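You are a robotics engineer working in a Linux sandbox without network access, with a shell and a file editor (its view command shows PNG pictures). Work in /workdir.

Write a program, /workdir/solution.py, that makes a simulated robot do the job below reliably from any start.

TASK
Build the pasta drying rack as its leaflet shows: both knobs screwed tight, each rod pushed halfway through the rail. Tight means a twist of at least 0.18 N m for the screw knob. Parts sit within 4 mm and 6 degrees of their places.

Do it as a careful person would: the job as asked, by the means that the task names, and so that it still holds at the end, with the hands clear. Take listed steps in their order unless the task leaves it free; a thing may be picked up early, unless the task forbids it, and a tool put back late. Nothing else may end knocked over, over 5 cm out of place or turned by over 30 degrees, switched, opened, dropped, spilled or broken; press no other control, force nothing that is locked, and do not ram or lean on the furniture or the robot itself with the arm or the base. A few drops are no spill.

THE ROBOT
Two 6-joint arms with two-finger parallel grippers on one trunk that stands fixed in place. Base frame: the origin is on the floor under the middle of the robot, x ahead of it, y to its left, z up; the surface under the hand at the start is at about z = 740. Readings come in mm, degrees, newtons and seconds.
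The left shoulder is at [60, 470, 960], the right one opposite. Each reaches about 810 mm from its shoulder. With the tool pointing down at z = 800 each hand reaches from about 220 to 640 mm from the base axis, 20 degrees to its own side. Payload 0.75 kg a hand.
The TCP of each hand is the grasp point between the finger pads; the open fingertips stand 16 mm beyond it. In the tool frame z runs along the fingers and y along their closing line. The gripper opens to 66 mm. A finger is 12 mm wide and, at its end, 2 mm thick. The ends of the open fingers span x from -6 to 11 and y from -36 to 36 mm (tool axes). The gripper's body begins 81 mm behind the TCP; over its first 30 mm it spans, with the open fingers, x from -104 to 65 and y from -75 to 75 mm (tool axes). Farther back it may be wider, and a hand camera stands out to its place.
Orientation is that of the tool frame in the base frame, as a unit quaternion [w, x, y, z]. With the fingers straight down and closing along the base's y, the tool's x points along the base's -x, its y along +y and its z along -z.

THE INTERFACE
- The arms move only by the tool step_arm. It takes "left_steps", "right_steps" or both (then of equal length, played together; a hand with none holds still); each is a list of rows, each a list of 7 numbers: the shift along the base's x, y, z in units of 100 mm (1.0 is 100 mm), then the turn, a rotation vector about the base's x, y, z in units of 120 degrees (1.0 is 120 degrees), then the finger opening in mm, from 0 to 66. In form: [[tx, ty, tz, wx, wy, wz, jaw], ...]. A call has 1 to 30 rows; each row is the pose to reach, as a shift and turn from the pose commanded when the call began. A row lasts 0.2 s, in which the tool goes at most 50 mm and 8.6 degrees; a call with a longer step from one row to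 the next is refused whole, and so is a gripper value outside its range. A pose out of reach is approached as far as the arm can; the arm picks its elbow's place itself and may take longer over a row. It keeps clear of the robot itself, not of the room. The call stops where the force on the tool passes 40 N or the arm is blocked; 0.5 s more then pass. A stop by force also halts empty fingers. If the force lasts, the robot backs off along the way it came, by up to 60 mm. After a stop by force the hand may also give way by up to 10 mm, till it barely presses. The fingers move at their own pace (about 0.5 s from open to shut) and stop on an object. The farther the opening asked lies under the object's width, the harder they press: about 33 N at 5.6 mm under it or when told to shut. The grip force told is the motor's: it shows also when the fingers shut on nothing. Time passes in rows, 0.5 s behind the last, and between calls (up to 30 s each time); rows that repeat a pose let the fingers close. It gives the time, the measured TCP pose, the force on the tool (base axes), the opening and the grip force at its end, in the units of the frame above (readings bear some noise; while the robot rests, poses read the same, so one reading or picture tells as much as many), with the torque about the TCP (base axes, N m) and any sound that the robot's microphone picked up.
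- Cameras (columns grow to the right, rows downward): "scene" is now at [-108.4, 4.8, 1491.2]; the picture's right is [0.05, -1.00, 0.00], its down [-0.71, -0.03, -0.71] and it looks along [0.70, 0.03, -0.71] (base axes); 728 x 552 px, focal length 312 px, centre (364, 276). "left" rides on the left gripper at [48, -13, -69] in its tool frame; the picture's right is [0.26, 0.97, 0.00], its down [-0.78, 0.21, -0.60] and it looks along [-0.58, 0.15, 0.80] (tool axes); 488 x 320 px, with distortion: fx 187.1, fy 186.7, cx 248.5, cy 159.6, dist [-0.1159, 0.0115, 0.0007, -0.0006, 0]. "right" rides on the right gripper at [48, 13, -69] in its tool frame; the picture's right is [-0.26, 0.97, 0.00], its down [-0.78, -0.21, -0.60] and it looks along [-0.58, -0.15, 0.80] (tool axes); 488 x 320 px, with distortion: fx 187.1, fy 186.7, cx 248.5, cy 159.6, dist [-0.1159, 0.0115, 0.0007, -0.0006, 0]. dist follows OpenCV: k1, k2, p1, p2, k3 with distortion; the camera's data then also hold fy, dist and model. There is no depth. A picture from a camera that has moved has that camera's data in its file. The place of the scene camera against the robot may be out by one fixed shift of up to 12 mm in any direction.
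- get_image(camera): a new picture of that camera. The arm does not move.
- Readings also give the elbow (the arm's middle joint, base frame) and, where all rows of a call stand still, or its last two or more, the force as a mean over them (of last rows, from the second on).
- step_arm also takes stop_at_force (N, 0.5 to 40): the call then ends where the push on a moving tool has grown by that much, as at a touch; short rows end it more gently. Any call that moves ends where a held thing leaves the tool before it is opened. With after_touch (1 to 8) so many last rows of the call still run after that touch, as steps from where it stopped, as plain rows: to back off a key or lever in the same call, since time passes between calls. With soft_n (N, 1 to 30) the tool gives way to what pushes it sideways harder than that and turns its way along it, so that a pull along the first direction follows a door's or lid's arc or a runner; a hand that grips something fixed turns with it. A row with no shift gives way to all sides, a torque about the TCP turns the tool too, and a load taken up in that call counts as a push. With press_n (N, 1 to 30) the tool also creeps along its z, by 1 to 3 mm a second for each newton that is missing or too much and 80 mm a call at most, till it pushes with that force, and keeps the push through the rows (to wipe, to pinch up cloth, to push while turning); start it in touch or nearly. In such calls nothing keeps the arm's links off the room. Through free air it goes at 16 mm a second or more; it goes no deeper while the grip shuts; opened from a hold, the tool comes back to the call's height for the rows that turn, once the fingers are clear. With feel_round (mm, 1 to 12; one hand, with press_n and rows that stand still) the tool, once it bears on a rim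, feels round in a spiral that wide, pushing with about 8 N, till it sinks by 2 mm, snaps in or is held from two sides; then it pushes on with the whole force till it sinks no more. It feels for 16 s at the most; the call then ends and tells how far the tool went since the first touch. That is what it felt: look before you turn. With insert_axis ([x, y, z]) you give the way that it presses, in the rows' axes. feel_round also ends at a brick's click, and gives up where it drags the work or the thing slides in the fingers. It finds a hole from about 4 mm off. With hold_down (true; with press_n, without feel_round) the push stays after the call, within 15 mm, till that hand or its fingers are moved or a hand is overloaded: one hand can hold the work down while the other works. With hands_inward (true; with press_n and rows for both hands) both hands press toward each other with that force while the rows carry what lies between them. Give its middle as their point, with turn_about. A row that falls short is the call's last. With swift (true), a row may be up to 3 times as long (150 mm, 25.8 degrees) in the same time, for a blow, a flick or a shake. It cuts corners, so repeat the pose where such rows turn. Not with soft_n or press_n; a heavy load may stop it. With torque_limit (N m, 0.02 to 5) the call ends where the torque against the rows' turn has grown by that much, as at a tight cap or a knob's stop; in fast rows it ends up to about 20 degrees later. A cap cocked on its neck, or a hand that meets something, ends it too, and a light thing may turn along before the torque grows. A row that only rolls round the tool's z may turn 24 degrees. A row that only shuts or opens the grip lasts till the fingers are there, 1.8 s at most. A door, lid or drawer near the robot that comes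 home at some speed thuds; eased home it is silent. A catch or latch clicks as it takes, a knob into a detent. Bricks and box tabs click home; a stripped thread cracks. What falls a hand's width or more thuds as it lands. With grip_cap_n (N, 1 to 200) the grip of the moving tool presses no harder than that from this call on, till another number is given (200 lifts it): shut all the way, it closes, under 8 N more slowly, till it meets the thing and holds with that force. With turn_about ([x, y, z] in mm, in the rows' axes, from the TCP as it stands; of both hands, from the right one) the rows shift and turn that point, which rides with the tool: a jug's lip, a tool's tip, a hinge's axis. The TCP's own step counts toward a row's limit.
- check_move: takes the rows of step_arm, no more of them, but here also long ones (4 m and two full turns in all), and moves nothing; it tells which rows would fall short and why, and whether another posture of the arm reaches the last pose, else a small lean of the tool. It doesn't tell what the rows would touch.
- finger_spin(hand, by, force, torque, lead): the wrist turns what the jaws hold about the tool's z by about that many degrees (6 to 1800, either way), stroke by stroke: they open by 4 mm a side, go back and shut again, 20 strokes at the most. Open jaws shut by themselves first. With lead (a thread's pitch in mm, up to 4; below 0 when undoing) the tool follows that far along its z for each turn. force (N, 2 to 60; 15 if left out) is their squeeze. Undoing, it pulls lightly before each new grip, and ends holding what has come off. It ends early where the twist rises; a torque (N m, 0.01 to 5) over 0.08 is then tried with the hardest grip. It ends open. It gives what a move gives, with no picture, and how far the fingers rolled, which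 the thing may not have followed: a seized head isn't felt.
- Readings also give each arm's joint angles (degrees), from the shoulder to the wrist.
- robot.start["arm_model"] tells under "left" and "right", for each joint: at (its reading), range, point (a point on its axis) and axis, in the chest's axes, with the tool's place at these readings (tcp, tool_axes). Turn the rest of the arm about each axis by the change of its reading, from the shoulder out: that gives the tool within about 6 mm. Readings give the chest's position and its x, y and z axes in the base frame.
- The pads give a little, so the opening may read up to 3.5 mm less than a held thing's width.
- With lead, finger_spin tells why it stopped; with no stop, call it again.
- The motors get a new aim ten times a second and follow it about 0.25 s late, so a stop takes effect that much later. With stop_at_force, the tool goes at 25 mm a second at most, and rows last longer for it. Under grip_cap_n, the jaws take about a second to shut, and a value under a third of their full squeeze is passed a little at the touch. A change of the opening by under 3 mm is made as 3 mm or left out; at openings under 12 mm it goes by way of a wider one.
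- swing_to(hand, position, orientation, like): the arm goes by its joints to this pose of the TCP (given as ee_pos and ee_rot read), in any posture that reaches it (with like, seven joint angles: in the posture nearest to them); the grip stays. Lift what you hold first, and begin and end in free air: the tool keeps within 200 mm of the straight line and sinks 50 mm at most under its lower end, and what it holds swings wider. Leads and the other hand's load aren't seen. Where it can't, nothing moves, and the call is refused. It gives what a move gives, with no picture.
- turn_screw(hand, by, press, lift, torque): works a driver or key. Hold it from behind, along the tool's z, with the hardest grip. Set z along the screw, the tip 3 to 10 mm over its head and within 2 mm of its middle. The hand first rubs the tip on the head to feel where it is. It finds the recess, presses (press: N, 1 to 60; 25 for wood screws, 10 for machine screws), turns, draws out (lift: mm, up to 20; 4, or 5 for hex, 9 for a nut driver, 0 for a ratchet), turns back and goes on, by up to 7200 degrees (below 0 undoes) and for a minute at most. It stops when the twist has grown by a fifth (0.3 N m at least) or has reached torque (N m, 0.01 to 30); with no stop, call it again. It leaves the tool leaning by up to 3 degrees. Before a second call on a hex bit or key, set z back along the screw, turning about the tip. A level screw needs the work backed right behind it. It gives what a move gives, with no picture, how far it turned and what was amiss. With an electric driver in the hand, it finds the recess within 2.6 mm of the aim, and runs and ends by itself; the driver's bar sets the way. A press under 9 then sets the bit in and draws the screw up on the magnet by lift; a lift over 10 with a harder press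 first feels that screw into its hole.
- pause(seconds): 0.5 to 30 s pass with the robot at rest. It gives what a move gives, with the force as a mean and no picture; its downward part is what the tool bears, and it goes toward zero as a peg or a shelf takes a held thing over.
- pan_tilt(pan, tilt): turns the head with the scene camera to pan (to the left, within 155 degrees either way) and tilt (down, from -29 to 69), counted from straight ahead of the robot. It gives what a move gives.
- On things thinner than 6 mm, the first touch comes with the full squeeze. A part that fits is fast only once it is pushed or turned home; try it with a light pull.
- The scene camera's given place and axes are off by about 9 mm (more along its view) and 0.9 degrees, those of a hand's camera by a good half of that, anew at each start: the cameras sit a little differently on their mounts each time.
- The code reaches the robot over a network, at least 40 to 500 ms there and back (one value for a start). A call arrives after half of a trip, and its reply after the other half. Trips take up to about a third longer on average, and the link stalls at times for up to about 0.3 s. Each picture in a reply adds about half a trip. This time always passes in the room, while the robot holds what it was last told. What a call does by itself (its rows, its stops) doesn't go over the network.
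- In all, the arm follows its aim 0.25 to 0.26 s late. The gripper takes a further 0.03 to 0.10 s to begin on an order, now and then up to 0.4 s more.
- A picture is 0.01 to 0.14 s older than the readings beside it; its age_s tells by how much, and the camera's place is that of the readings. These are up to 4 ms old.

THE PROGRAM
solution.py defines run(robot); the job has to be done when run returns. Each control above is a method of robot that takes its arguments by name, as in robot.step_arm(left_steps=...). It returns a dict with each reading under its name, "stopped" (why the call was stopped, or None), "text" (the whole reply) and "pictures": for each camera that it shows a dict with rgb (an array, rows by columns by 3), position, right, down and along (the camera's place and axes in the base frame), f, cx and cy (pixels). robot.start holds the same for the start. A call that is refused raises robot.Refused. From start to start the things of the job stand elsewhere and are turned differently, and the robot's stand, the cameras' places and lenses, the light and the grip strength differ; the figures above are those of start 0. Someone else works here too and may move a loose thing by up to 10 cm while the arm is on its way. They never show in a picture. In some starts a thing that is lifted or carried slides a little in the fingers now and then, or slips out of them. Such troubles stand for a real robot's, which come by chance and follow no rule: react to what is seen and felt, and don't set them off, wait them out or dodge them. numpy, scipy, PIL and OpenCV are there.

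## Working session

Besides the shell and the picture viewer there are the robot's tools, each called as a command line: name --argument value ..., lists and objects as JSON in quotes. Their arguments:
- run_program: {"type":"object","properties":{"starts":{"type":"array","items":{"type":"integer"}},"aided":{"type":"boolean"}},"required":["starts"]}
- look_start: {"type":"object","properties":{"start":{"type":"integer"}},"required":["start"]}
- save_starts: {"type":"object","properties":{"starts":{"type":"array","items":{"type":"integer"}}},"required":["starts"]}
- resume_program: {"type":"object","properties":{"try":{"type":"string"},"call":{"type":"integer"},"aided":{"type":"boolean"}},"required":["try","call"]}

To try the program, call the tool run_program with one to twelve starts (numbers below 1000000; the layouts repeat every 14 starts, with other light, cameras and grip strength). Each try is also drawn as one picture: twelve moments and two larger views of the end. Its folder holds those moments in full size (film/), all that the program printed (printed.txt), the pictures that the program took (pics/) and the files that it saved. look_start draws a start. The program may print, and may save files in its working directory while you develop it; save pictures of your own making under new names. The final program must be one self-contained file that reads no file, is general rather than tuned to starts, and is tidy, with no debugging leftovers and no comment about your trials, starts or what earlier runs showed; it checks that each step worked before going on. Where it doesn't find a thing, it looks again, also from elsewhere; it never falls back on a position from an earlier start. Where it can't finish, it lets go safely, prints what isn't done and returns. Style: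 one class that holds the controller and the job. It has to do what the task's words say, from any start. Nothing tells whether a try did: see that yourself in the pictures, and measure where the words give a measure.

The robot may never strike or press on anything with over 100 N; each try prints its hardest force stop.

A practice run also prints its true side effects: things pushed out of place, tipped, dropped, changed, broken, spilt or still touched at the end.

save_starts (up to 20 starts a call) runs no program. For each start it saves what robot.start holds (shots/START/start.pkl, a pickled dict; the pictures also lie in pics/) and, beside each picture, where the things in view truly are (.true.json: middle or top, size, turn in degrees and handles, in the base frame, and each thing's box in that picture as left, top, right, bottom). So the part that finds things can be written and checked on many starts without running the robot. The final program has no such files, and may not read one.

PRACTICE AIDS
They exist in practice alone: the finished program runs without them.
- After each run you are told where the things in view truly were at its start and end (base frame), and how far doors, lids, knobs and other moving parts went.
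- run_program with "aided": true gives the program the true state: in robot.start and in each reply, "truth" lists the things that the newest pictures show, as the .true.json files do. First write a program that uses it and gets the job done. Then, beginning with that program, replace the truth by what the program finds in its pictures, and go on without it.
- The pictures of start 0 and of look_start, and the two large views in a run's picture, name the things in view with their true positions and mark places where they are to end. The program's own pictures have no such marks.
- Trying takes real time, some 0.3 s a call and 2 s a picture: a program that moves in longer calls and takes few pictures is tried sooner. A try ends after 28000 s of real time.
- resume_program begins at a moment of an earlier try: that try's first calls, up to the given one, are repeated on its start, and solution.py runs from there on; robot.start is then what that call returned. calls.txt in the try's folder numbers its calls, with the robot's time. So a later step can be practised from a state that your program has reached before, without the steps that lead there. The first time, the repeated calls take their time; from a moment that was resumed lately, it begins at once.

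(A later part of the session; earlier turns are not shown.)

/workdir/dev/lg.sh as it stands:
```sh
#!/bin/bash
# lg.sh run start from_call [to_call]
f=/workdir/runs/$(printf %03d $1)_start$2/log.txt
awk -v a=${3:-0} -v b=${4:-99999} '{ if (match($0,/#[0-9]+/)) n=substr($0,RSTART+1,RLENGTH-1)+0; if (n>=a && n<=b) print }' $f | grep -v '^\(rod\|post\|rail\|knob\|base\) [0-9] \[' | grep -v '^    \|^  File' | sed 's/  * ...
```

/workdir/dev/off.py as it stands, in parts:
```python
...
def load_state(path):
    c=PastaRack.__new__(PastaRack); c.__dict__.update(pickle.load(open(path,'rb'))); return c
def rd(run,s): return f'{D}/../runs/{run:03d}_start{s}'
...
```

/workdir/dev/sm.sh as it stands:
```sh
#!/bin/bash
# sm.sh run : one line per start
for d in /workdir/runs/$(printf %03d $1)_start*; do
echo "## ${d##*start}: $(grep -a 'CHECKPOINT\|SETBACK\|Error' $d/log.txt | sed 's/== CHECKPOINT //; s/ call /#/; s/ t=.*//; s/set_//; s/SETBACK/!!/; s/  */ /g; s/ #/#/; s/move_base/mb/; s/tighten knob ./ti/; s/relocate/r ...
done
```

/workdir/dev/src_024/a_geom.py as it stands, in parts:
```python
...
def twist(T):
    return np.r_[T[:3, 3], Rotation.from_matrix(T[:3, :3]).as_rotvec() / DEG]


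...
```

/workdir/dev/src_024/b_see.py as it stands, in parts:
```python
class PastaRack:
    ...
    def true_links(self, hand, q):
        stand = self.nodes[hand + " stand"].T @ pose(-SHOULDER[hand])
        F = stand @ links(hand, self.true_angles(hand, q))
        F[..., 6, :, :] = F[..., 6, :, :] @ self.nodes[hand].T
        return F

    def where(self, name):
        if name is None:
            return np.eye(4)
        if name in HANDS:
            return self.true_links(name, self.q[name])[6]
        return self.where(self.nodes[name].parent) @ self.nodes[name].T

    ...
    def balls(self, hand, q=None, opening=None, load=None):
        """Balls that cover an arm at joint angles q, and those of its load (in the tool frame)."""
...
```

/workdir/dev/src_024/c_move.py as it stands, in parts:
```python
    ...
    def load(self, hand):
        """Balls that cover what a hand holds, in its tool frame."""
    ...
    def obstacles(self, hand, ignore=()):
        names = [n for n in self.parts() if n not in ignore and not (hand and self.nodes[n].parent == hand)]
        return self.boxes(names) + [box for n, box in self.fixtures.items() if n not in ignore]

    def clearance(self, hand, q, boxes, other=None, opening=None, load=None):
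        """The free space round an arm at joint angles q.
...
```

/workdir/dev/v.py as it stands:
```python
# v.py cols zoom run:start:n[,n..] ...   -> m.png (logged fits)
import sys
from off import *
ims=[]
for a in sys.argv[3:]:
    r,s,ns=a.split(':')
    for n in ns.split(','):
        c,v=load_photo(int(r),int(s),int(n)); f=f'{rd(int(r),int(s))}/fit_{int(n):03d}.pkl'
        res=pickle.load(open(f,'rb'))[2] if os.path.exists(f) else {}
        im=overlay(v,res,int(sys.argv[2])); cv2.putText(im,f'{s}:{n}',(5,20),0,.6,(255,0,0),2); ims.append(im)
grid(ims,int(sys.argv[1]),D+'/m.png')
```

View /workdir/dev/m.png

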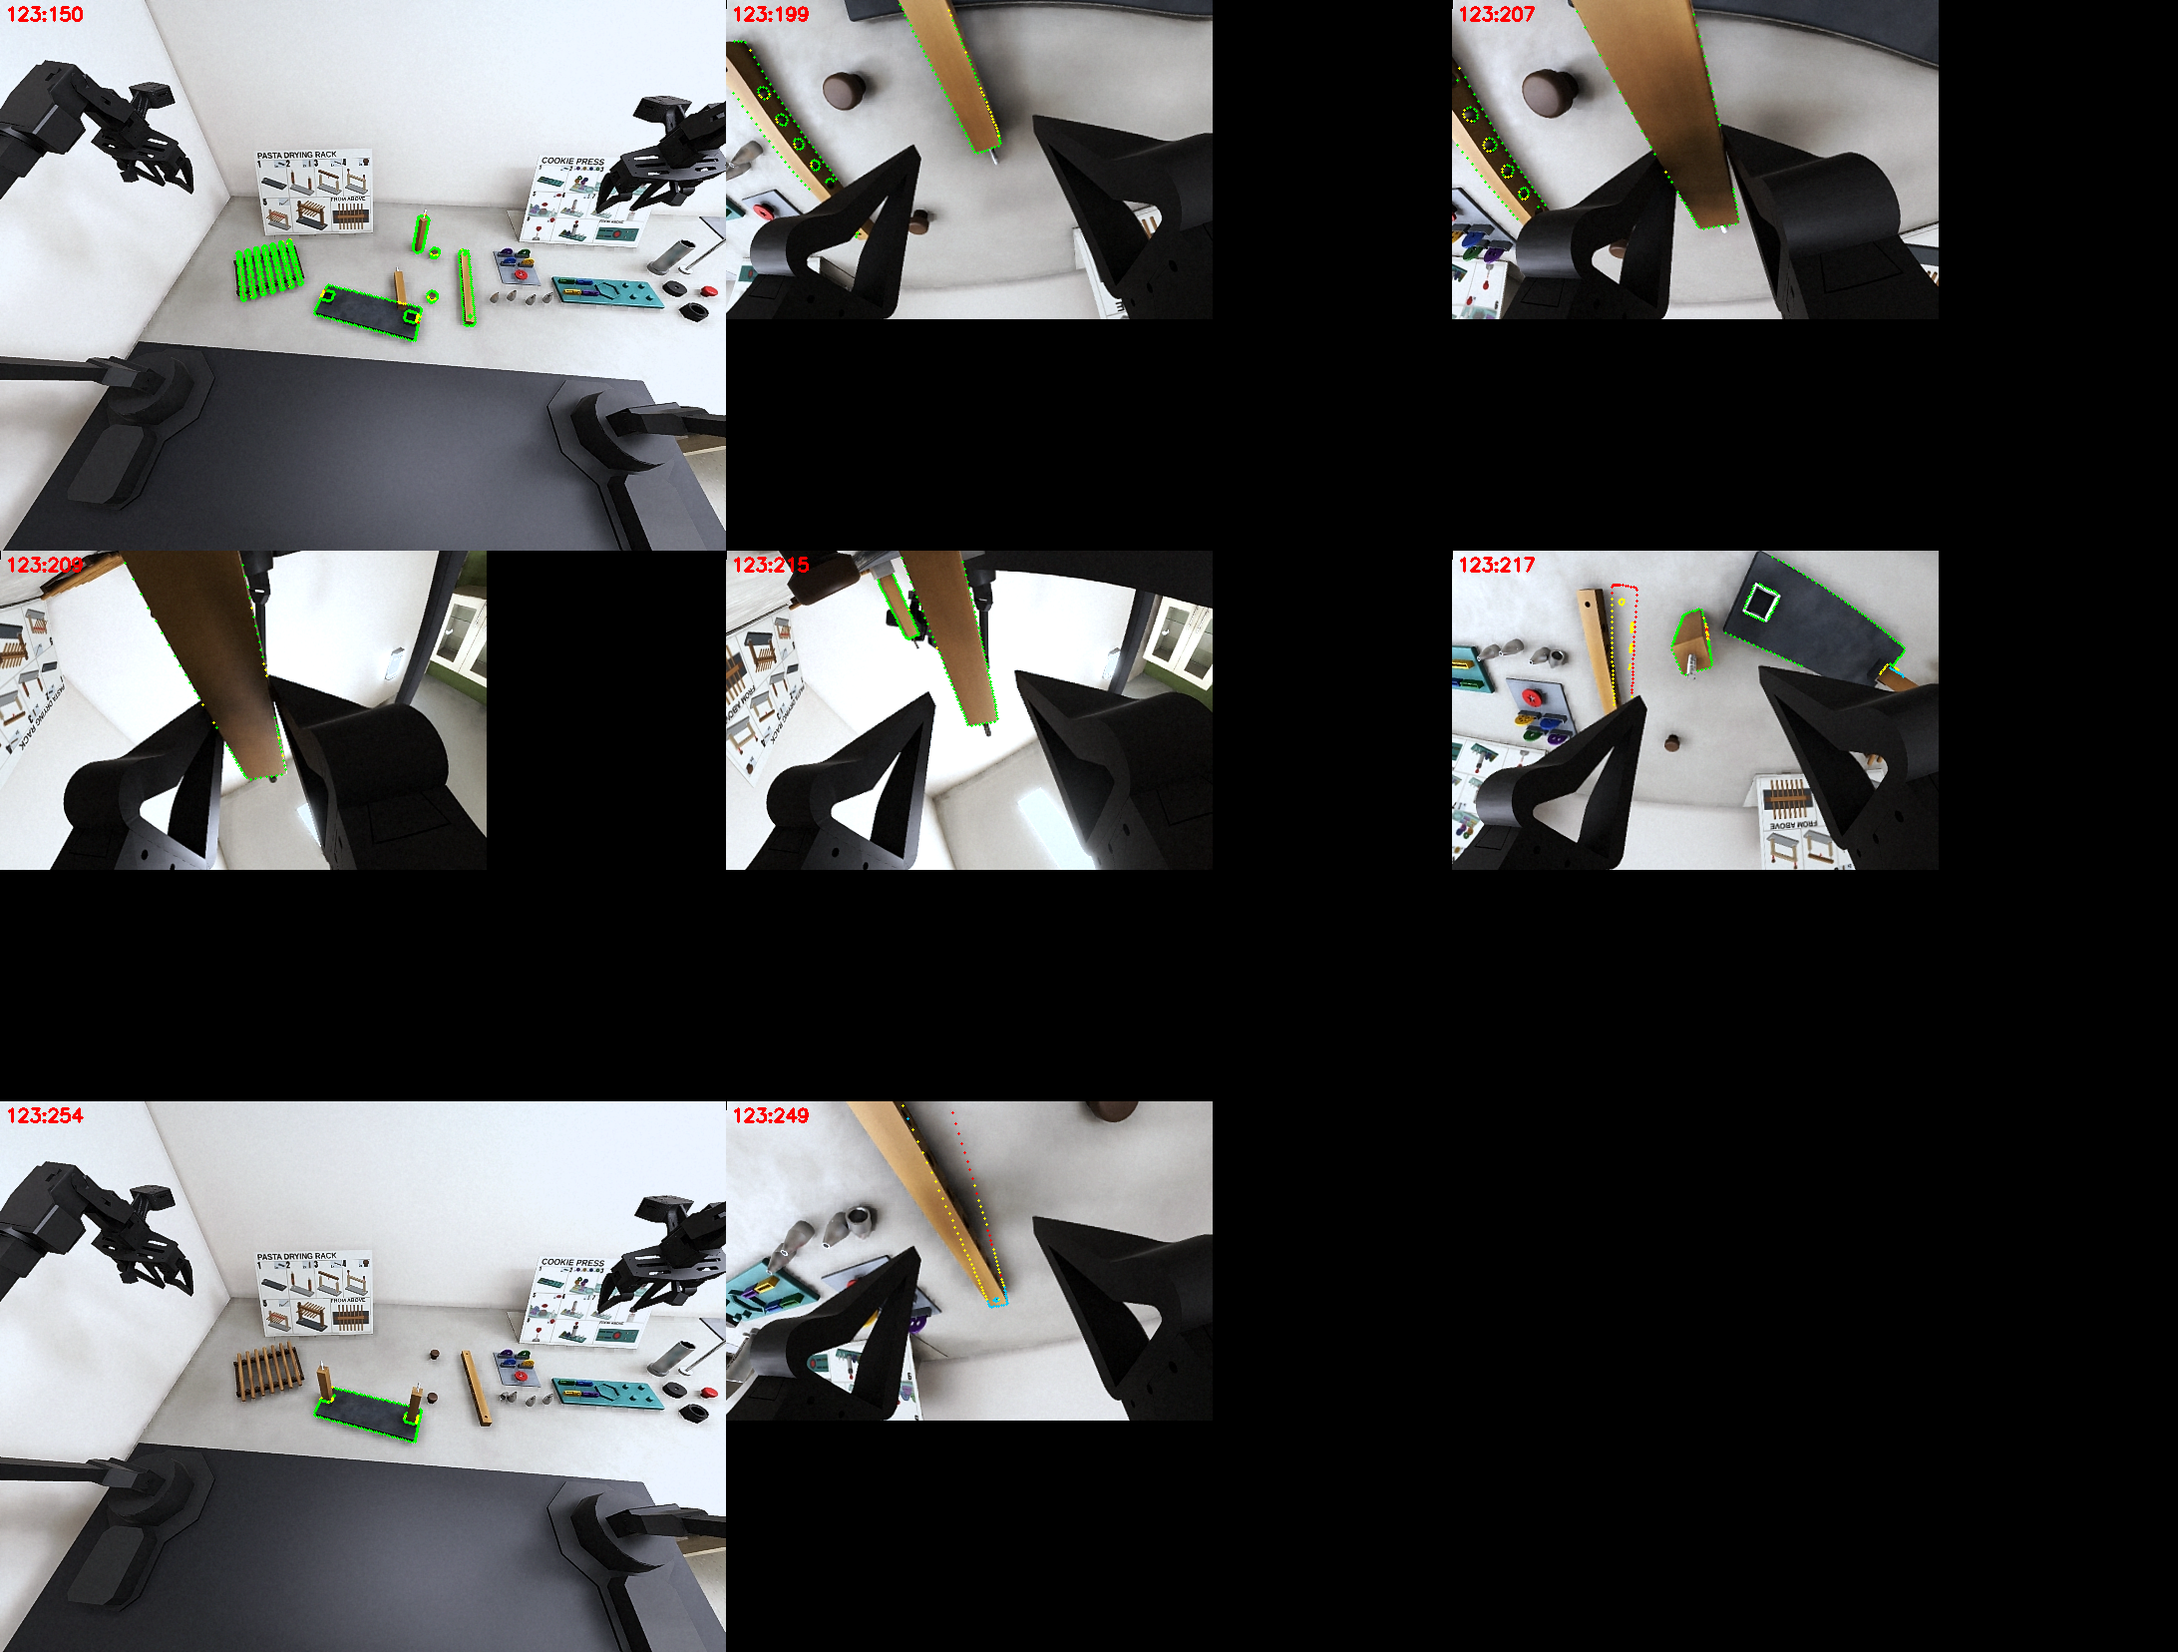

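```bash
cd /workdir/dev; cat > t62.py <<'E'
from off import *
c=load_state(rd(24,123)+'/ck_215.pkl')
mv=pickle.load(open(rd(24,123)+'/moves.pkl','rb'))
print({n:(twist(b[0])[[0,1,2,5]],b[1]) for n,b in c.fixtures.items()})
print(twist(c.where('rail 1')))
for m in mv:
    h,q0,qg,q=m[:4]
    T=c.true_links(h,q)
    p=T[6,:3,3]
    if h=='right' and 360<p[0]<390 and -225<p[1]<-165 and p[2]<890 and T[6,2,2]>-.5:
        b=c.balls(h,q,25)
        print('q',q,'tcp',p,'z',T[6,:3,2],'x',T[6,:3,0],'wrist',T[4,:3,3],'elbow',T[2,:3,3],'clear',c.clearance(h,q,c.obstacles(h,['post 1'])))
        print(b[7:13].round(0).tolist(), b[-8:].round(0).tolist())
E
python3 t62.py
```

```text
{'platform': (array([-110.,    0.,  740.,    0.]), array([290, 700,  95])), 'mast': (array([-150.,    0., 1100.,    0.]), array([ 80, 150, 500])), 'wall': (array([ 400.  ,  804.98, 1200.  ,    0.  ]), array([900, 200, 500])), 'back -500': (array([ 913.91, -500.  ,  740.  ,    0.  ]), array([200, 500, 290])), 'back 500': (array([902.68, 500.  , 740.  ,   0.  ]), array([200, 500, 290])), 'rest': (array([511.52, 386.79, 740.  ,  24.19]), array([ 76, 110,   2])), 'rest, comb -1': (array([447.67, 358.11, 740.  ,  24.19]), array([  7, 110,  18])), 'rest, comb 1': (array([575.37, 415.47, 740.  ,  24.19]), array([  7, 110,  18])), 'clutter 0': (array([ 437.5 , -362.5 ,  740.  ,   63.43]), array([16.06, 13.83, 45.  ])), 'clutter 1': (array([ 450., -410.,  740.,  180.]), array([11.,  6., 45.])), 'clutter 5': (array([ 433.5 , -473.  ,  740.  ,   63.43]), array([11.59, 10.47, 45.  ])), 'clutter 10': (array([ 450. , -522.5,  740. ,   90. ]), array([ 8.5, 11. , 45. ])), 'clutter 11': (array([ 597.5, -472.5,  740. ,   90. ]), array([68.5, 88.5, 45. ])), 'clutter 12': (array([ 495., -610.,  740.,   90.]), array([46., 61.,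 45.]))}
[ 483.82 -282.89  752.04    0.02   -0.03   -5.37]
q [  16.48   47.59  103.59   91.54   98.51 -152.59] tcp [ 369.6  -168.86  885.41] z [-0.37  0.91  0.15] x [-0.05  0.15 -0.99] wrist [ 444.26 -351.59  854.75] elbow [ 305.01 -392.94 1117.24] clear 30.485987845247564
[[305.0, -393.0, 1117.0, 50.0], [328.0, -386.0, 1073.0, 48.0], [351.0, -379.0, 1030.0, 47.0], [375.0, -372.0, 986.0, 45.0], [398.0, -365.0, 942.0, 44.0], [421.0, -358.0, 898.0, 42.0]] [[412.0, -275.0, 949.0, 28.0], [414.0, -278.0, 916.0, 26.0], [361.0, -280.0, 875.0, 30.0], [454.0, -242.0, 875.0, 30.0], [411.0, -269.0, 869.0, 36.0], [426.0, -306.0, 862.0, 38.0], [443.0, -347.0, 855.0, 40.0], [390.0, -251.0, 824.0, 20.0]]
q [  16.3    54.01  101.12   91.18   99.03 -157.18] tcp [ 368.62 -170.86  848.07] z [-0.37  0.91  0.17] x [-0.04  0.16 -0.99] wrist [ 442.25 -353.59  815.06] elbow [ 320.6  -389.26 1086.96] clear -9.146363491916532
[[321.0, -389.0, 1087.0, 50.0], [341.0, -383.0, 1042.0, 48.0], [361.0, -377.0, 996.0, 47.0], [381.0, -371.0, 951.0, 45.0], [402.0, -365.0, 906.0, 44.0], [422.0, -360.0, 860.0, 42.0]] [[410.0, -278.0, 910.0, 28.0], [412.0, -281.0, 877.0, 26.0], [359.0, -282.0, 835.0, 30.0], [452.0, -245.0, 837.0, 30.0], [409.0, -271.0, 830.0, 36.0], [424.0, -308.0, 823.0, 38.0], [441.0, -349.0, 816.0, 40.0], [388.0, -252.0, 785.0, 20.0]]
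q [  16.36   55.68   99.48   90.71   99.81 -157.1 ] tcp [ 369.32 -170.82  841.56] z [-0.38  0.91  0.17] x [-0.05  0.17 -0.98] wrist [ 445.42 -352.22  806.78] elbow [ 323.98 -387.96 1078.76] clear -17.387172212390055
[[324.0, -388.0, 1079.0, 50.0], [344.0, -382.0, 1033.0, 48.0], [364.0, -376.0, 988.0, 47.0], [385.0, -370.0, 943.0, 45.0], [405.0, -364.0, 897.0, 44.0], [425.0, -358.0, 852.0, 42.0]] [[413.0, -278.0, 902.0, 28.0], [414.0, -281.0, 869.0, 26.0], [362.0, -282.0, 828.0, 30.0], [454.0, -243.0, 830.0, 30.0], [411.0, -271.0, 822.0, 36.0], [426.0, -307.0, 815.0, 38.0], [444.0, -348.0, 808.0, 40.0], [390.0, -251.0, 778.0, 20.0]]
q [  13.78   56.45   98.87   88.12  100.61 -157.89] tcp [ 374.67 -188.27  836.27] z [-0.38  0.91  0.17] x [-0.04  0.17 -0.99] wrist [ 451.06 -369.76  802.65] elbow [ 328.84 -399.83 1074.97] clear -21.542278939175276
[[329.0, -400.0, 1075.0, 50.0], [349.0, -395.0, 1030.0, 48.0], [370.0, -390.0, 984.0, 47.0], [390.0, -385.0, 939.0, 45.0], [410.0, -380.0, 893.0, 44.0], [431.0, -375.0, 848.0, 42.0]] [[417.0, -295.0, 898.0, 28.0], [419.0, -298.0, 865.0, 26.0], [367.0, -299.0, 823.0, 30.0], [459.0, -261.0, 826.0, 30.0], [417.0, -288.0, 818.0, 36.0], [432.0, -325.0, 811.0, 38.0], [449.0, -365.0, 803.0, 40.0], [396.0, -269.0, 773.0, 20.0]]
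q [   9.07   57.87   96.82   83.89  102.83 -157.19] tcp [ 386.67 -220.53  831.1 ] z [-0.38  0.91  0.17] x [-0.04  0.17 -0.99] wrist [ 463.45 -401.77  797.02] elbow [ 336.24 -422.21 1067.94] clear -25.56494742418552
[[336.0, -422.0, 1068.0, 50.0], [357.0, -419.0, 1023.0, 48.0], [379.0, -415.0, 978.0, 47.0], [400.0, -412.0, 932.0, 45.0], [421.0, -409.0, 887.0, 44.0], [442.0, -405.0, 842.0, 42.0]] [[430.0, -327.0, 892.0, 28.0], [432.0, -330.0, 859.0, 26.0], [379.0, -331.0, 818.0, 30.0], [471.0, -293.0, 820.0, 30.0], [429.0, -320.0, 812.0, 36.0], [444.0, -357.0, 806.0, 38.0], [462.0, -397.0, 798.0, 40.0], [408.0, -301.0, 768.0, 20.0]]
```

```bash
cd /workdir; dev/sm.sh 24 | cut -c1-900; dev/lg.sh 24 117 195 420 | cut -c1-190 | grep -av 'drive.*at \[[0-9. -]* 1[01][0-9][0-9]' | grep -av 'rod1:.*rod2' | head -150
```

```text
## 112: scan#6 mb#41 mb#54 mb#67 post#67 !! the post 2 can't be brought to its place in this grip  recover#85 !! the post 2 is not where it was  recover#98 scan#101 post#152 post#184 rail#215 knob#247 ti#280 knob#334 ti#365 rod#422 rod#468 !! the rod 3 has slipped out  recover#484 scan#491 rod#515 rod#566 rod#622 rod#697 reseat rod 5#748 rod#764 rod#806 verify#847 end#864  t=1287.6
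## 113: scan#5 mb#103 mb#121 mb#134 mb#147 post#147 !! the post 2 has shifted in the fingers  recover#171 scan#186 post#206 post#242 reloc post 1#242 post#260 rail#292 knob#333 ti#364 knob#418 ti#459 !! the knob 1 is not where it was  recover#525 scan#528 rod#546 !! the rod 1 has slipped out  recover#559 scan#565 rod#591 rod#640 reseat rail 1#709 rod#727 rod#793 rod#834 rod#883 rod#925 verify#971 reseat rod 1#986 reseat rod 5#1005 verify#1025 reseat rod 5#1041 verify#1068 end#1087  t=1814.4
## 114: scan#5 mb#39 reloc knob 1#39 mb#59 mb#72 mb#86 post#86 !! the post 1 has shifted in the fingers  recover#107 !! the post 1 is not where it was  recover#119 scan#125 post#148 post#184 rail#216 knob#263 ti#303 knob#355 ti#387 rod#442 rod#484 rod#537 !! the rod 2 has slipped out  recover#550 scan#557 rod#582 rod#645 rod#730 rod#771 rod#822 verify#864 end#883  t=1368.5
## 115: scan#5 mb#37 reloc knob 1#37 mb#56 mb#69 mb#82 mb#97 post#97 post#130 rail#161 !! the rail 1 has slipped out  recover#175 scan#182 rail#205 knob#283 ti#316 knob#372 ti#413 rod#472 rod#516 !! the rod 1 has slipped out  recover#529 scan#536 rod#563 reseat rod 1#606 rod#621 rod#695 rod#740 rod#783 rod#828 verify#870 end#887  t=1367.7
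## 116: scan#5 mb#38 mb#52 mb#66 mb#79 post#79 post#110 reloc post 1#110 post#128 rail#161 !! the rail 1 has slipped out  recover#174 scan#181 rail#204 knob#272 ti#306 knob#362 ti#395 rod#451 !! the rod 1 has slipped out  recover#465 scan#471 rod#496 rod#541 rod#583 rod#625 rod#690 rod#747 rod#792 verify#836 reseat rod 2#852 verify#867 reseat rod 4#882 verify#897 end#915  t=1525.5
## 117: scan#5 mb#37 mb#51 mb#66 mb#79 mb#92 post#92 post#134 rail#165 knob#197 !! the knob 1 has slipped out  recover#212 scan#219 knob#262 !! the knob 1 is not where it was  recover#266 scan#272 knob#296 !! the knob 1 is not where it was  recover#300 scan#306 knob#382 !! the knob 2 did not stay in its place  recover#415 scan#420 knob#454 ti#487 knob#542 reloc knob 2#542 !! no knob is within reach  recover#542 scan#546 knob#564 reloc knob 2#564 !! no knob is within reach  recover#564 scan#566 knob#585 reloc knob 2#585 !! no knob is within reach  recover#585 scan#587 knob#637 reloc knob 2#637 !! no knob is within reach  recover#637 scan#639 scan#726 knob#775 reloc knob 2#775 !! no knob is within reach  recover#775 scan#777 scan#865 knob#962 reloc knob 2#962 !! no knob is within reach  recover#962 scan#964 end#983  t=2441.9
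## 118: scan#5 mb#39 mb#52 mb#65 post#65 post#108 reloc post 2#108 post#126 rail#160 knob#191 !! the knob 1 has slipped out  recover#206 scan#213 knob#305 ti#347 knob#402 ti#451 rod#513 rod#563 rod#610 !! the rod 3 has slipped out  recover#623 scan#631 rod#658 rod#706 rod#747 rod#817 rod#895 verify#937 end#956  t=1634.3
## 119: scan#6 mb#42 mb#55 post#55 post#99 reloc post 2#99 post#121 rail#173 knob#208 !! the knob 2 has slipped out  recover#224 scan#231 knob#254 ti#292 knob#347 ti#383 rod#443 rod#491 !! the rod 2 has slipped out  recover#504 scan#512 rod#535 rod#596 rod#648 rod#699 rod#743 rod#788 verify#837 end#856  t=1432.1
## 120: scan#5 mb#41 reloc knob 1#41 !! the knob 1 has slipped out  recover#54 scan#60 mb#83 reloc knob 1#83 mb#102 reloc knob 2#102 mb#121 mb#135 mb#148 mb#162 mb#176 post#176 post#210 rail#242 knob#275 ti#312 knob#367 ti#402 rod#459 rod#504 rod#569 !! the rod 3 has slipped out  recover#582 scan#589 rod#615 rod#659 rod#703 rod#746 rod#788 verify#840 end#858  t=1371.3
## 121: scan#5 mb#40 mb#53 mb#66 post#66 reloc post 1#66 !! the post 1 has slipped out  recover#79 scan#86 post#109 post#142 reloc post 2#142 post#160 rail#193 knob#226 ti#260 knob#314 ti#350 rod#404 rod#447 !! the rod 2 has slipped out  recover#461 scan#469 rod#493 rod#541 rod#582 rod#623 rod#672 rod#713 verify#755 end#772  t=1283.3
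## 122: scan#5 mb#40 reloc knob 2#40 mb#59 mb#74 mb#87 mb#101 post#101 post#137 rail#169 !! the rail 1 has slipped out  recover#182 scan#189 rail#212 knob#243 ti#277 knob#336 ti#368 rod#428 !! the rod 1 has slipped out  recover#442 scan#450 rod#477 rod#532 rod#578 reseat rod 2#626 rod#647 rod#692 rod#737 rod#783 verify#828 reseat rod 5#843 verify#858 end#876  t=1391.6
## 123: scan#5 mb#41 mb#55 mb#70 post#70 !! the post 1 has shifted in the fingers  recover#113 !! the post 1 is not where it was  recover#128 scan#132 post#155 post#197 reloc post 1#197 post#215 rail#247 !! the rail 1 is not where it was  recover#249 scan#253 rail#279 knob#310 ti#345 knob#409 ti#451 rod#507 !! the rod 1 has slipped out  recover#520 scan#526 rod#549 rod#594 rod#648 rod#702 rod#745 rod#810 rod#853 verify#898 end#916  t=1297.8
 #195 drive right t=357.2 (1.9) at [304.8 -2.5 986.3] err [-0.5 0.1 1.9] dq [0.1 -0.2 0 -0.1 0 -0] F [0.0, -0.3, -4.9] w 46.2 
 #196 look right dcam [0.1 0.1 0 -0.1 0 -0] base1:36/36 rail1:51/53(2.4mm,0.4d)
 #197 look left dcam [0.3 0 0 0 0 0] base1:13/15 post1:29/35 post2:29/29 rail1:149/155(1.9mm,0.5d)
 final [0.1 -0.9 0.1 0.2 0 -0] [0.7 0.6]
== CHECKPOINT set_knob call 197 t=357.2
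 #198 drive right t=364.8 (7.6) at [481.7 -211.4 843.3] err [-0.6 -1.2 -2.7] dq [0 0.1 0.4 -0.1 -0.4 -0] F [-1.2, -0.8, 1.0] w 66.1 
 #199 look right dcam [0.5 0.2 0.1 0 0 -0] knob1:43/50
 #200 drive right t=367.1 (2.3) at [482.9 -210.3 797.8] err [0.2 -0.5 -0.2] dq [-0.1 -0.2 0.3 0.2 -0.4 -0.2] F [1.9, 1.3, 2.8] w 52.1 
 #201 look right dcam [0.4 0.6 0.1 0 0 -0] knob1:42/52
 #202 drive right t=369.2 (2.1) at [481.6 -211 779.7] err [-1.5 -1.6 -2.2] dq [-0.2 0 0.5 0.3 -0.3 -0.2] F [-3.9, -2.8, 1.7] w 52.1 
 #203 drive right t=370.5 (1.3) at [482.1 -209.7 780.5] err [-1.1 -0.3 -1.5] dq [0.1 0.1 0.1 -0.2 0 0.3] F [-8.4, -4.7, 1.8] w 52.1 
 #204 drive right t=372.2 (1.7) at [482.7 -209.4 765.7] err [-0.4 -0.1 -0.2] dq [0.1 0.2 -0.3 -0.2 0.4 0.2] F [-7.8, -4.2, 3.5] w 52.1 
 #206 drive right t=375.6 (1.6) at [485.4 -210.1 781.5] err [0.8 -1.2 0.4] dq [-0.2 -0.1 0.1 0.1 -0.1 -0.1] F [0.2, -0.8, -4.5] w 30.1 
 #207 drive right t=377.5 (1.9) at [484.8 -210.7 816.6] err [-0.6 -0.6 0.1] dq [0 -0.1 0.2 -0.1 -0.1 0.1] F [-0.3, 0.0, -4.6] w 30.1 
 #208 look right dcam [-0.1 0 0 0 0 -0] knob1:28/42(1.0mm,0.2d)
 #209 drive right t=380.2 (2.7) at [484.3 -209.8 817.2] err [-0.6 0 0] dq [0.1 0 0 -0.3 0.1 0.3] F [-11.1, -3.4, 1.5] w 30.1 
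FORCED DROP knob 1 [477 -201.8 794.2 -11.8 29.5 -133.7]
SETBACK the knob 1 has slipped out 
== CHECKPOINT recover call 212 t=384.3
 #217 drive right t=393.0 (1.7) at [490.8 -216.3 834] err [-0.3 -0.2 -1.1] dq [0 0.1 0 0 0 -0] F [-0.4, 0.3, -4.7] w 14.0 
 #218 drive right t=394.9 (1.9) at [500.7 -227.2 866.2] err [-0.3 -0.5 0.4] dq [0 -0.3 0.5 0.1 -0.4 -0] F [-0.7, 0.9, -5.1] w 14.0 
== CHECKPOINT scan call 219 t=398.4
 #220 look scene dcam [-0.1 0 0 0 0 -0] base1:141/167
 #221 look left dcam [0 0 0 0 0 0] 
 #229 look right dcam [0 0 0 0 0 0] 
 search knob 0/1 in 4.7s
 search knob 0/1 in 8.0s
 #238 look scene dcam [0 0 0 0 0 -0] base1:138/168
 #239 look left dcam [0 0 0 0 0 0] 
 #247 look right dcam [0 0 0 0 0 -0] 
 #251 look right dcam [0 -0.1 -0.1 0 0 -0] base1:151/154 rail1:66/66 post1:27/27 post2:59/61 knob2:55/65
 search knob 1/1 in 4.5s [504.9 -233.9 740 97.8]
 #257 drive right t=497.6 (15.1) at [194.6 -69.4 929.1] err [0.9 -0.8 0] dq [-0.1 0 0 0.1 0.1 0.2] F [-0.7, 0.7, 2.8] w 66.1 
== CHECKPOINT set_knob call 262 t=511.5
 #263 drive right t=515.8 (4.3) at [504.8 -211.2 843.2] err [-0.3 -1.6 0.1] dq [-0.2 -0.2 0.3 0.2 0 -0.5] F [-9.3, -6.3, 1.3] w 66.1 
 #264 look right dcam [0 0.2 0 0 0 0] knob1:39/53M(3.6mm,0.3d)
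 #265 drive right t=518.1 (2.3) at [507.5 -220.9 795.5] err [0 -2.5 -1.3] dq [-0.3 0.1 0.1 0.1 0.1 -0.1] F [1.5, 0.4, 2.8] w 52.1 
 #266 look right dcam [0 0 0 0 0 -0] knob1:26/57w21!
SETBACK the knob 1 is not where it was 
== CHECKPOINT recover call 266 t=518.1
 #270 drive right t=523.8 (1.7) at [505.7 -214.2 812.9] err [-0.7 2.1 0.9] dq [0.2 -0.1 0 0.2 -0.1 0] F [-0.4, -1.2, -5.5] w 52.1 
 #271 drive right t=525.8 (2.0) at [504.9 -204.7 846.8] err [0.3 0.6 0.1] dq [0 -0.1 0.1 0 -0.3 0.1] F [-0.1, -0.2, -4.1] w 52.1 
== CHECKPOINT scan call 272 t=529.7
 #273 look scene dcam [0 0 0 0 0 -0] base1:140/167
 #274 look left dcam [0 0 0 0 0 0] 
 #279 drive left t=548.9 (7.7) at [136.6 134.6 954.6] err [2 2.9 -1] dq [-0.4 -0.2 0.4 0.2 0 -0.3] F [0.2, -0.7, 3.6] w 65.8 
 #282 look right dcam [0 0 0 0 0 0] 
 search knob 1/1 in 4.4s [504.5 -233.6 740 178.6]
 #292 drive right t=585.0 (12.9) at [389.7 -207.7 907.9] err [1.4 -0.9 -1.2] dq [-0.2 0.3 -0.1 0.1 0 -0.2] F [1.3, -0.4, 3.3] w 66.1 
 #294 drive right t=590.9 (5.9) at [166.3 82.4 933.5] err [-0.4 1.3 1] dq [-0.1 0.1 -0.6 0.4 0 -0.1] F [-0.8, -17.5, -2.7] w 66.1 
== CHECKPOINT set_knob call 296 t=596.5
 #297 drive right t=600.1 (3.6) at [501.9 -236.3 844.1] err [-1.8 -0.5 -1.9] dq [0.1 -0.4 1.1 -0.1 -1.1 -0.4] F [-6.8, -4.3, 1.1] w 66.1 
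 #298 look right dcam [0.1 0.1 -0.1 0 0.1 -0] base1:11/12 knob1:38/50M(4.8mm,0.3d)
 #299 drive right t=602.5 (2.4) at [500.5 -242.6 791.4] err [-6.6 -3.4 -6.6] dq [0 0.2 1 0.1 0.1 0.2] F [-7.9, -3.8, 2.2] w 52.1 
 #300 look right dcam [0 0 0 0 0 0] knob1:24/52w15!
SETBACK the knob 1 is not where it was 
== CHECKPOINT recover call 300 t=602.5
 #304 drive right t=608.0 (1.6) at [504.5 -242.9 812] err [2.6 0.6 1.3] dq [-0.1 0.1 -0.5 0.1 0 0.3] F [-0.9, 0.3, -5.5] w 52.1 
 #305 drive right t=609.9 (1.9) at [506.4 -242 847.9] err [1.4 0.7 0.9] dq [0 0.2 -0.6 -0.1 0.4 0.2] F [-1.7, 0.2, -4.8] w 52.1 
== CHECKPOINT scan call 306 t=613.2
 #307 look scene dcam [0 0 0 0 0 -0] 
 search base 1/1 in 1.3s [321.8 17 740 -89.4]
 #308 look left dcam [0 0 0 0 0 -0] 
 #310 look left dcam [0 -0.5 7.5 -1.8 -0.1 4] base1:96/101(9.8mm,0.6d) rail1:122/134(9.9mm,0.6d) post1:51/52(10.8mm,0.6d) post2:53/53(8.9mm,0.6d)
 #312 look left dcam [-3.2 -4.2 -4.5 0.2 0 -0.1] base1:115/116(4.6mm,0.5d) rail1:62/62(4.6mm,0.5d)
 #314 look left dcam [-2.3 3 -0.1 -0.5 0 0.1] base1:112/112 rail1:124/124 post2:57/58
 #316 look right dcam [0 0 0 0 0 0] 
 #318 look right dcam [-7.5 -4.8 13.2 -4.1 4.5 -5.9] base1:45/45(4.8mm,0.5d) rail1:63/64(4.9mm,0.5d) post1:13/13(4.0mm,0.5d) post2:63/65(5.9mm,0.5d)
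 #320 look right dcam [-1.3 -3.4 -7.6 -0.1 1.2 -0.8] base1:70/118(1.4mm,0.0d) rail1:63/74(1.4mm,0.0d) post2:65/66(1.4mm,0.0d)
 #322 look right dcam [0.2 -0.5 -1 -0.2 0.1 0] base1:119/119 rail1:155/164 post1:53/53 post2:66/66
 #324 look scene dcam [-0.9 0.6 -4 0.1 0 -0.1] base1:141/166 rail1:135/147 post1:50/57 post2:52/57
 search rod 7/7 in 3.8s [522.3 116.4 758 -160.8] [512.6 144.6 758 -160.6] [475.5 260.4 758 -161.4] [466 289.1 758 -161.5] [505.2 174.3 758 19.1] [484.4 231.4 758 18.9] [493.1 203.1 758 18.7]
 search knob 2/2 in 3.7s [587.1 -233.1 740 96.6] [505.9 -234.7 740 -178.4]
 #327 drive left t=669.8 (5.2) at [549.7 218.3 980.8] err [0.4 1.2 -0.6] dq [-0.1 0 0.1 0 0 -0] F [-15.1, 7.2, -4.2] w 65.8 
 #329 drive left t=673.5 (3.7) at [388.5 301 964.8] err [-0.4 -1 -0.9] dq [0.3 0.1 0.1 -0.4 -0.3 0.8] F [6.6, -3.0, 0.3] w 65.8 
 #332 drive right t=682.3 (3.4) at [345.2 -172.8 968.5] err [-1.2 -0.6 0.2] dq [0.1 0 -0.1 -0.1 0.5 0.4] F [1.2, 0.3, 4.3] w 66.1 
 #334 drive right t=687.0 (4.7) at [274.1 -218 893.8] err [-0.4 -0.3 -0] dq [-0.2 0 0 0.1 0.3 0.2] F [5.9, 2.8, -2.6] w 66.1 
 #335 look right dcam [0.6 0.1 0.6 -0.1 0.2 0] base1:98/99 rod1:33/43 rod4:30/33 rod5:11/12 rail1:75/76 post1:65/65 post2:42/47 knob1:55/63 knob2:15/64w7!
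 #337 look right dcam [-0.6 0.5 0.2 0 0.1 0.1] base1:93/116 rod1:12/12 rail1:137/137 post1:59/60 post2:47/47 knob1:44/52 knob2:9/46w47!
 #339 look scene dcam [0 0 0 0 0 -0] base1:137/166
 #340 look left dcam [0 0 0 0 0 0] 
 #349 look right dcam [0 0 0 0 0 -0] 
 #350 drive right t=730.2 (5.0) at [146.6 -23.2 959.8] err [-2 0.3 -1.2] dq [0.2 0.2 -0.2 0.3 0.1 0.1] F [0.6, -9.4, -0.9] w 66.1 
 search knob 0/1 in 4.1s
 search knob 0/1 in 7.6s
 #358 look scene dcam [0 0.1 0 0 0 -0] base1:142/168
 #359 look left dcam [0 0 0 0 0 0] 
 #368 look right dcam [0 0 0 0 0 0] 
 search knob 1/1 in 4.3s [505.7 -236.1 740 12.6]
 #378 drive right t=810.0 (13.4) at [499.8 -216.1 946.7] err [0 -1.8 0.2] dq [-0.1 -0.1 0 -0.4 0.1 -0] F [-9.4, -3.7, -0.8] w 66.1 
 #380 drive right t=818.1 (8.1) at [210.8 40.5 905.3] err [-1 -1.4 -1.2] dq [0 -0.2 0.6 0.1 -0.3 -0.2] F [0.0, -1.8, 1.6] w 66.1 
 #381 look right dcam [-1.1 0.5 0.4 0 0 -0.1] base1:116/116 rod4:38/41 rod5:17/18 rod7:30/30 rail1:74/75 post1:37/43 post2:65/65 knob1:57/65 knob2:33/66w6
== CHECKPOINT set_knob call 382 t=823.4
 #383 drive right t=827.4 (4.0) at [510.8 -236.9 845.5] err [-0.1 -0.2 -0.5] dq [0 0.1 -0.1 0 0.2 -0] F [-9.4, -4.9, 1.7] w 66.1 
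 #384 look right dcam [0 0.3 -0.1 0 0 -0] knob2:39/47M(5.3mm,0.4d)
 #385 drive right t=829.8 (2.4) at [506.7 -236.1 797.7] err [1.1 0.4 -0.3] dq [-0.1 0 0.1 0.3 -0.5 -0.2] F [2.6, 0.9, 3.1] w 52.1 
 #386 look right dcam [0.1 0.4 -0.4 -0.1 0 -0] knob2:35/51M(1.5mm,0.8d)
 #387 drive right t=832.0 (2.2) at [506 -235.8 782.8] err [1.8 1.1 0.8] dq [0 0.2 -0.5 0 0.1 0] F [2.1, 0.9, 2.9] w 52.1 
 #388 drive right t=833.5 (1.5) at [504.4 -236.7 780.8] err [0.2 0.2 -1.2] dq [0 0.2 -0.1 0 -0.1 -0.4] F [9.0, 4.6, -4.1] w 52.1 
 #389 drive right t=835.1 (1.6) at [503.6 -236.4 767.1] err [-0.5 0.5 1.1] dq [0.1 -0.3 0.3 0 -0.2 0.2] F [1.7, 0.3, 3.4] w 52.1 
 #391 drive right t=838.1 (1.7) at [502.7 -237.1 780] err [-1 -0.4 -1.7] dq [0 0.1 0.2 -0.1 -0.1 0.2] F [6.5, 3.0, -5.9] w 30.1 
 #392 drive right t=839.9 (1.8) at [500.6 -237.2 813.2] err [-2.1 -0.1 -1.8] dq [0.1 0 0.5 0 -0.2 -0.1] F [-0.2, 0.2, -4.6] w 30.1 
 #393 look right dcam [0 0 0 0 0 -0] knob2:20/37!
 #393 look right dcam [0 0 0 0 0 -0] knob2:21/36M(10.2mm,5.5d)
 #395 look right dcam [0.2 0.1 0 0 0 -0] base1:50/50 rail1:20/20 knob2:21/37(1.0mm,0.2d)
 #397 drive left t=859.0 (14.0) at [205.1 -125.4 949.7] err [-1.6 -1.8 1] dq [0.1 0.4 -1.2 0.4 0 -1] F [1.3, 9.6, 1.3] w 65.8 
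 #398 drive right t=860.5 (1.5) at [306.2 -107.2 995.9] err [0.1 0.6 0.2] dq [0 0.2 -0.4 0.1 0.4 0.1] F [0.8, 0.8, 3.5] w 30.1 
 #399 look right dcam [-0.1 0.1 0.1 -0.1 0 -0] base1:46/46 rail1:16/16 knob2:20/36
 #400 look left dcam [0.8 -1.2 -0.2 0 0.1 0.1] base1:85/86 rail1:138/139 post1:14/14 post2:62/68 knob2:32/56w26!
 #400 look left dcam [0 0 0 0 0 -0] knob2:19/37!
 offset [-1.3 -0.1 20.6 0.1 0.2 0] sd [0.74, 0.98]
 #401 drive right t=863.8 (3.3) at [306.5 -106.6 985.4] err [0.4 1 0.4] dq [0 0.2 -0.4 0 0.3 0.1] F [2.0, 1.2, 3.7] w 30.1 
 #402 look right dcam [-0.2 0 0.1 0 0 -0] base1:45/45 rail1:16/16 knob2:22/36
 #403 look left dcam [0.1 -0.1 0 0 0 0] base1:86/88 rail1:139/140 post1:14/14 post2:61/68 knob2:30/56w19!
 #403 look left dcam [0 0 0 0 0 -0] knob2:30/55w20!
 offset [-1.6 0.3 10.1 -0.2 -0.1 0] sd [0.67, 0.88]
 #404 drive right t=867.7 (3.9) at [305.9 -107.6 972.6] err [-0.3 0.1 -0.5] dq [0 0 0.1 0 -0.1 0] F [2.6, 0.8, 3.8] w 30.1 
 #405 look right dcam [0 0 0.1 0 0 -0] base1:42/42 rail1:16/16 knob2:10/37!
 #405 look right dcam [0 0 0 0 0 0] knob2:22/42w7!
 #406 look left dcam [0 0 0.2 0 0 -0] base1:87/88 rail1:133/134 post1:14/14 post2:57/68 knob2:31/40M(4.3mm,3.3d)
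 offset [-0.3 0.1 -6.9 0.5 3.2 0.5] sd [0.92, 0.41]
 #407 drive right t=870.8 (3.1) at [306.7 -107.7 977.3] err [0.5 0 2] dq [0 0 -0.5 0 0.5 -0] F [0.7, 0.1, -5.2] w 30.1 
 #408 look right dcam [0 0 0 0 0 -0] base1:44/44 rail1:16/16 knob2:13/37!
 #408 look right dcam [0 0 0 0 0 0] knob2:14/44!
 #409 look left dcam [0 0 0.1 0 0 0] base1:87/88 rail1:134/137 post1:14/14 post2:63/68 knob2:31/54w14!
 #409 look left dcam [0 0 0 0 0 0] knob2:30/53w11
 offset [-0.7 1.6 -1.4 1.5 3.5 0.6] sd [0.82, 0.37]
 #410 drive right t=874.3 (3.5) at [307.2 -107.2 979.9] err [0.5 -0.5 2.5] dq [-0.1 -0.2 -0.2 0 0.3 0] F [-0.8, -0.7, -5.0] w 30.1 
 #411 step_arm TEXT ['heard: thud']
 #414 look right dcam [0 0 0 0 0 -0] base1:42/42 rail1:18/18 knob2:8/47w72!
 #415 look left dcam [0 0 0 0 0 0] base1:81/88 rail1:137/138 post1:15/15 post2:61/68 knob2:2/64w70!
SETBACK the knob 2 did not stay in its place 
== CHECKPOINT recover call 415 t=879.2
== CHECKPOINT scan call 420 t=896.0
```

```bash
cd /workdir/dev; python3 v.py 3 1 24:117:251,264,266,298,300,335,337,384,386,393,400,406 
```

```text
(no output)
```

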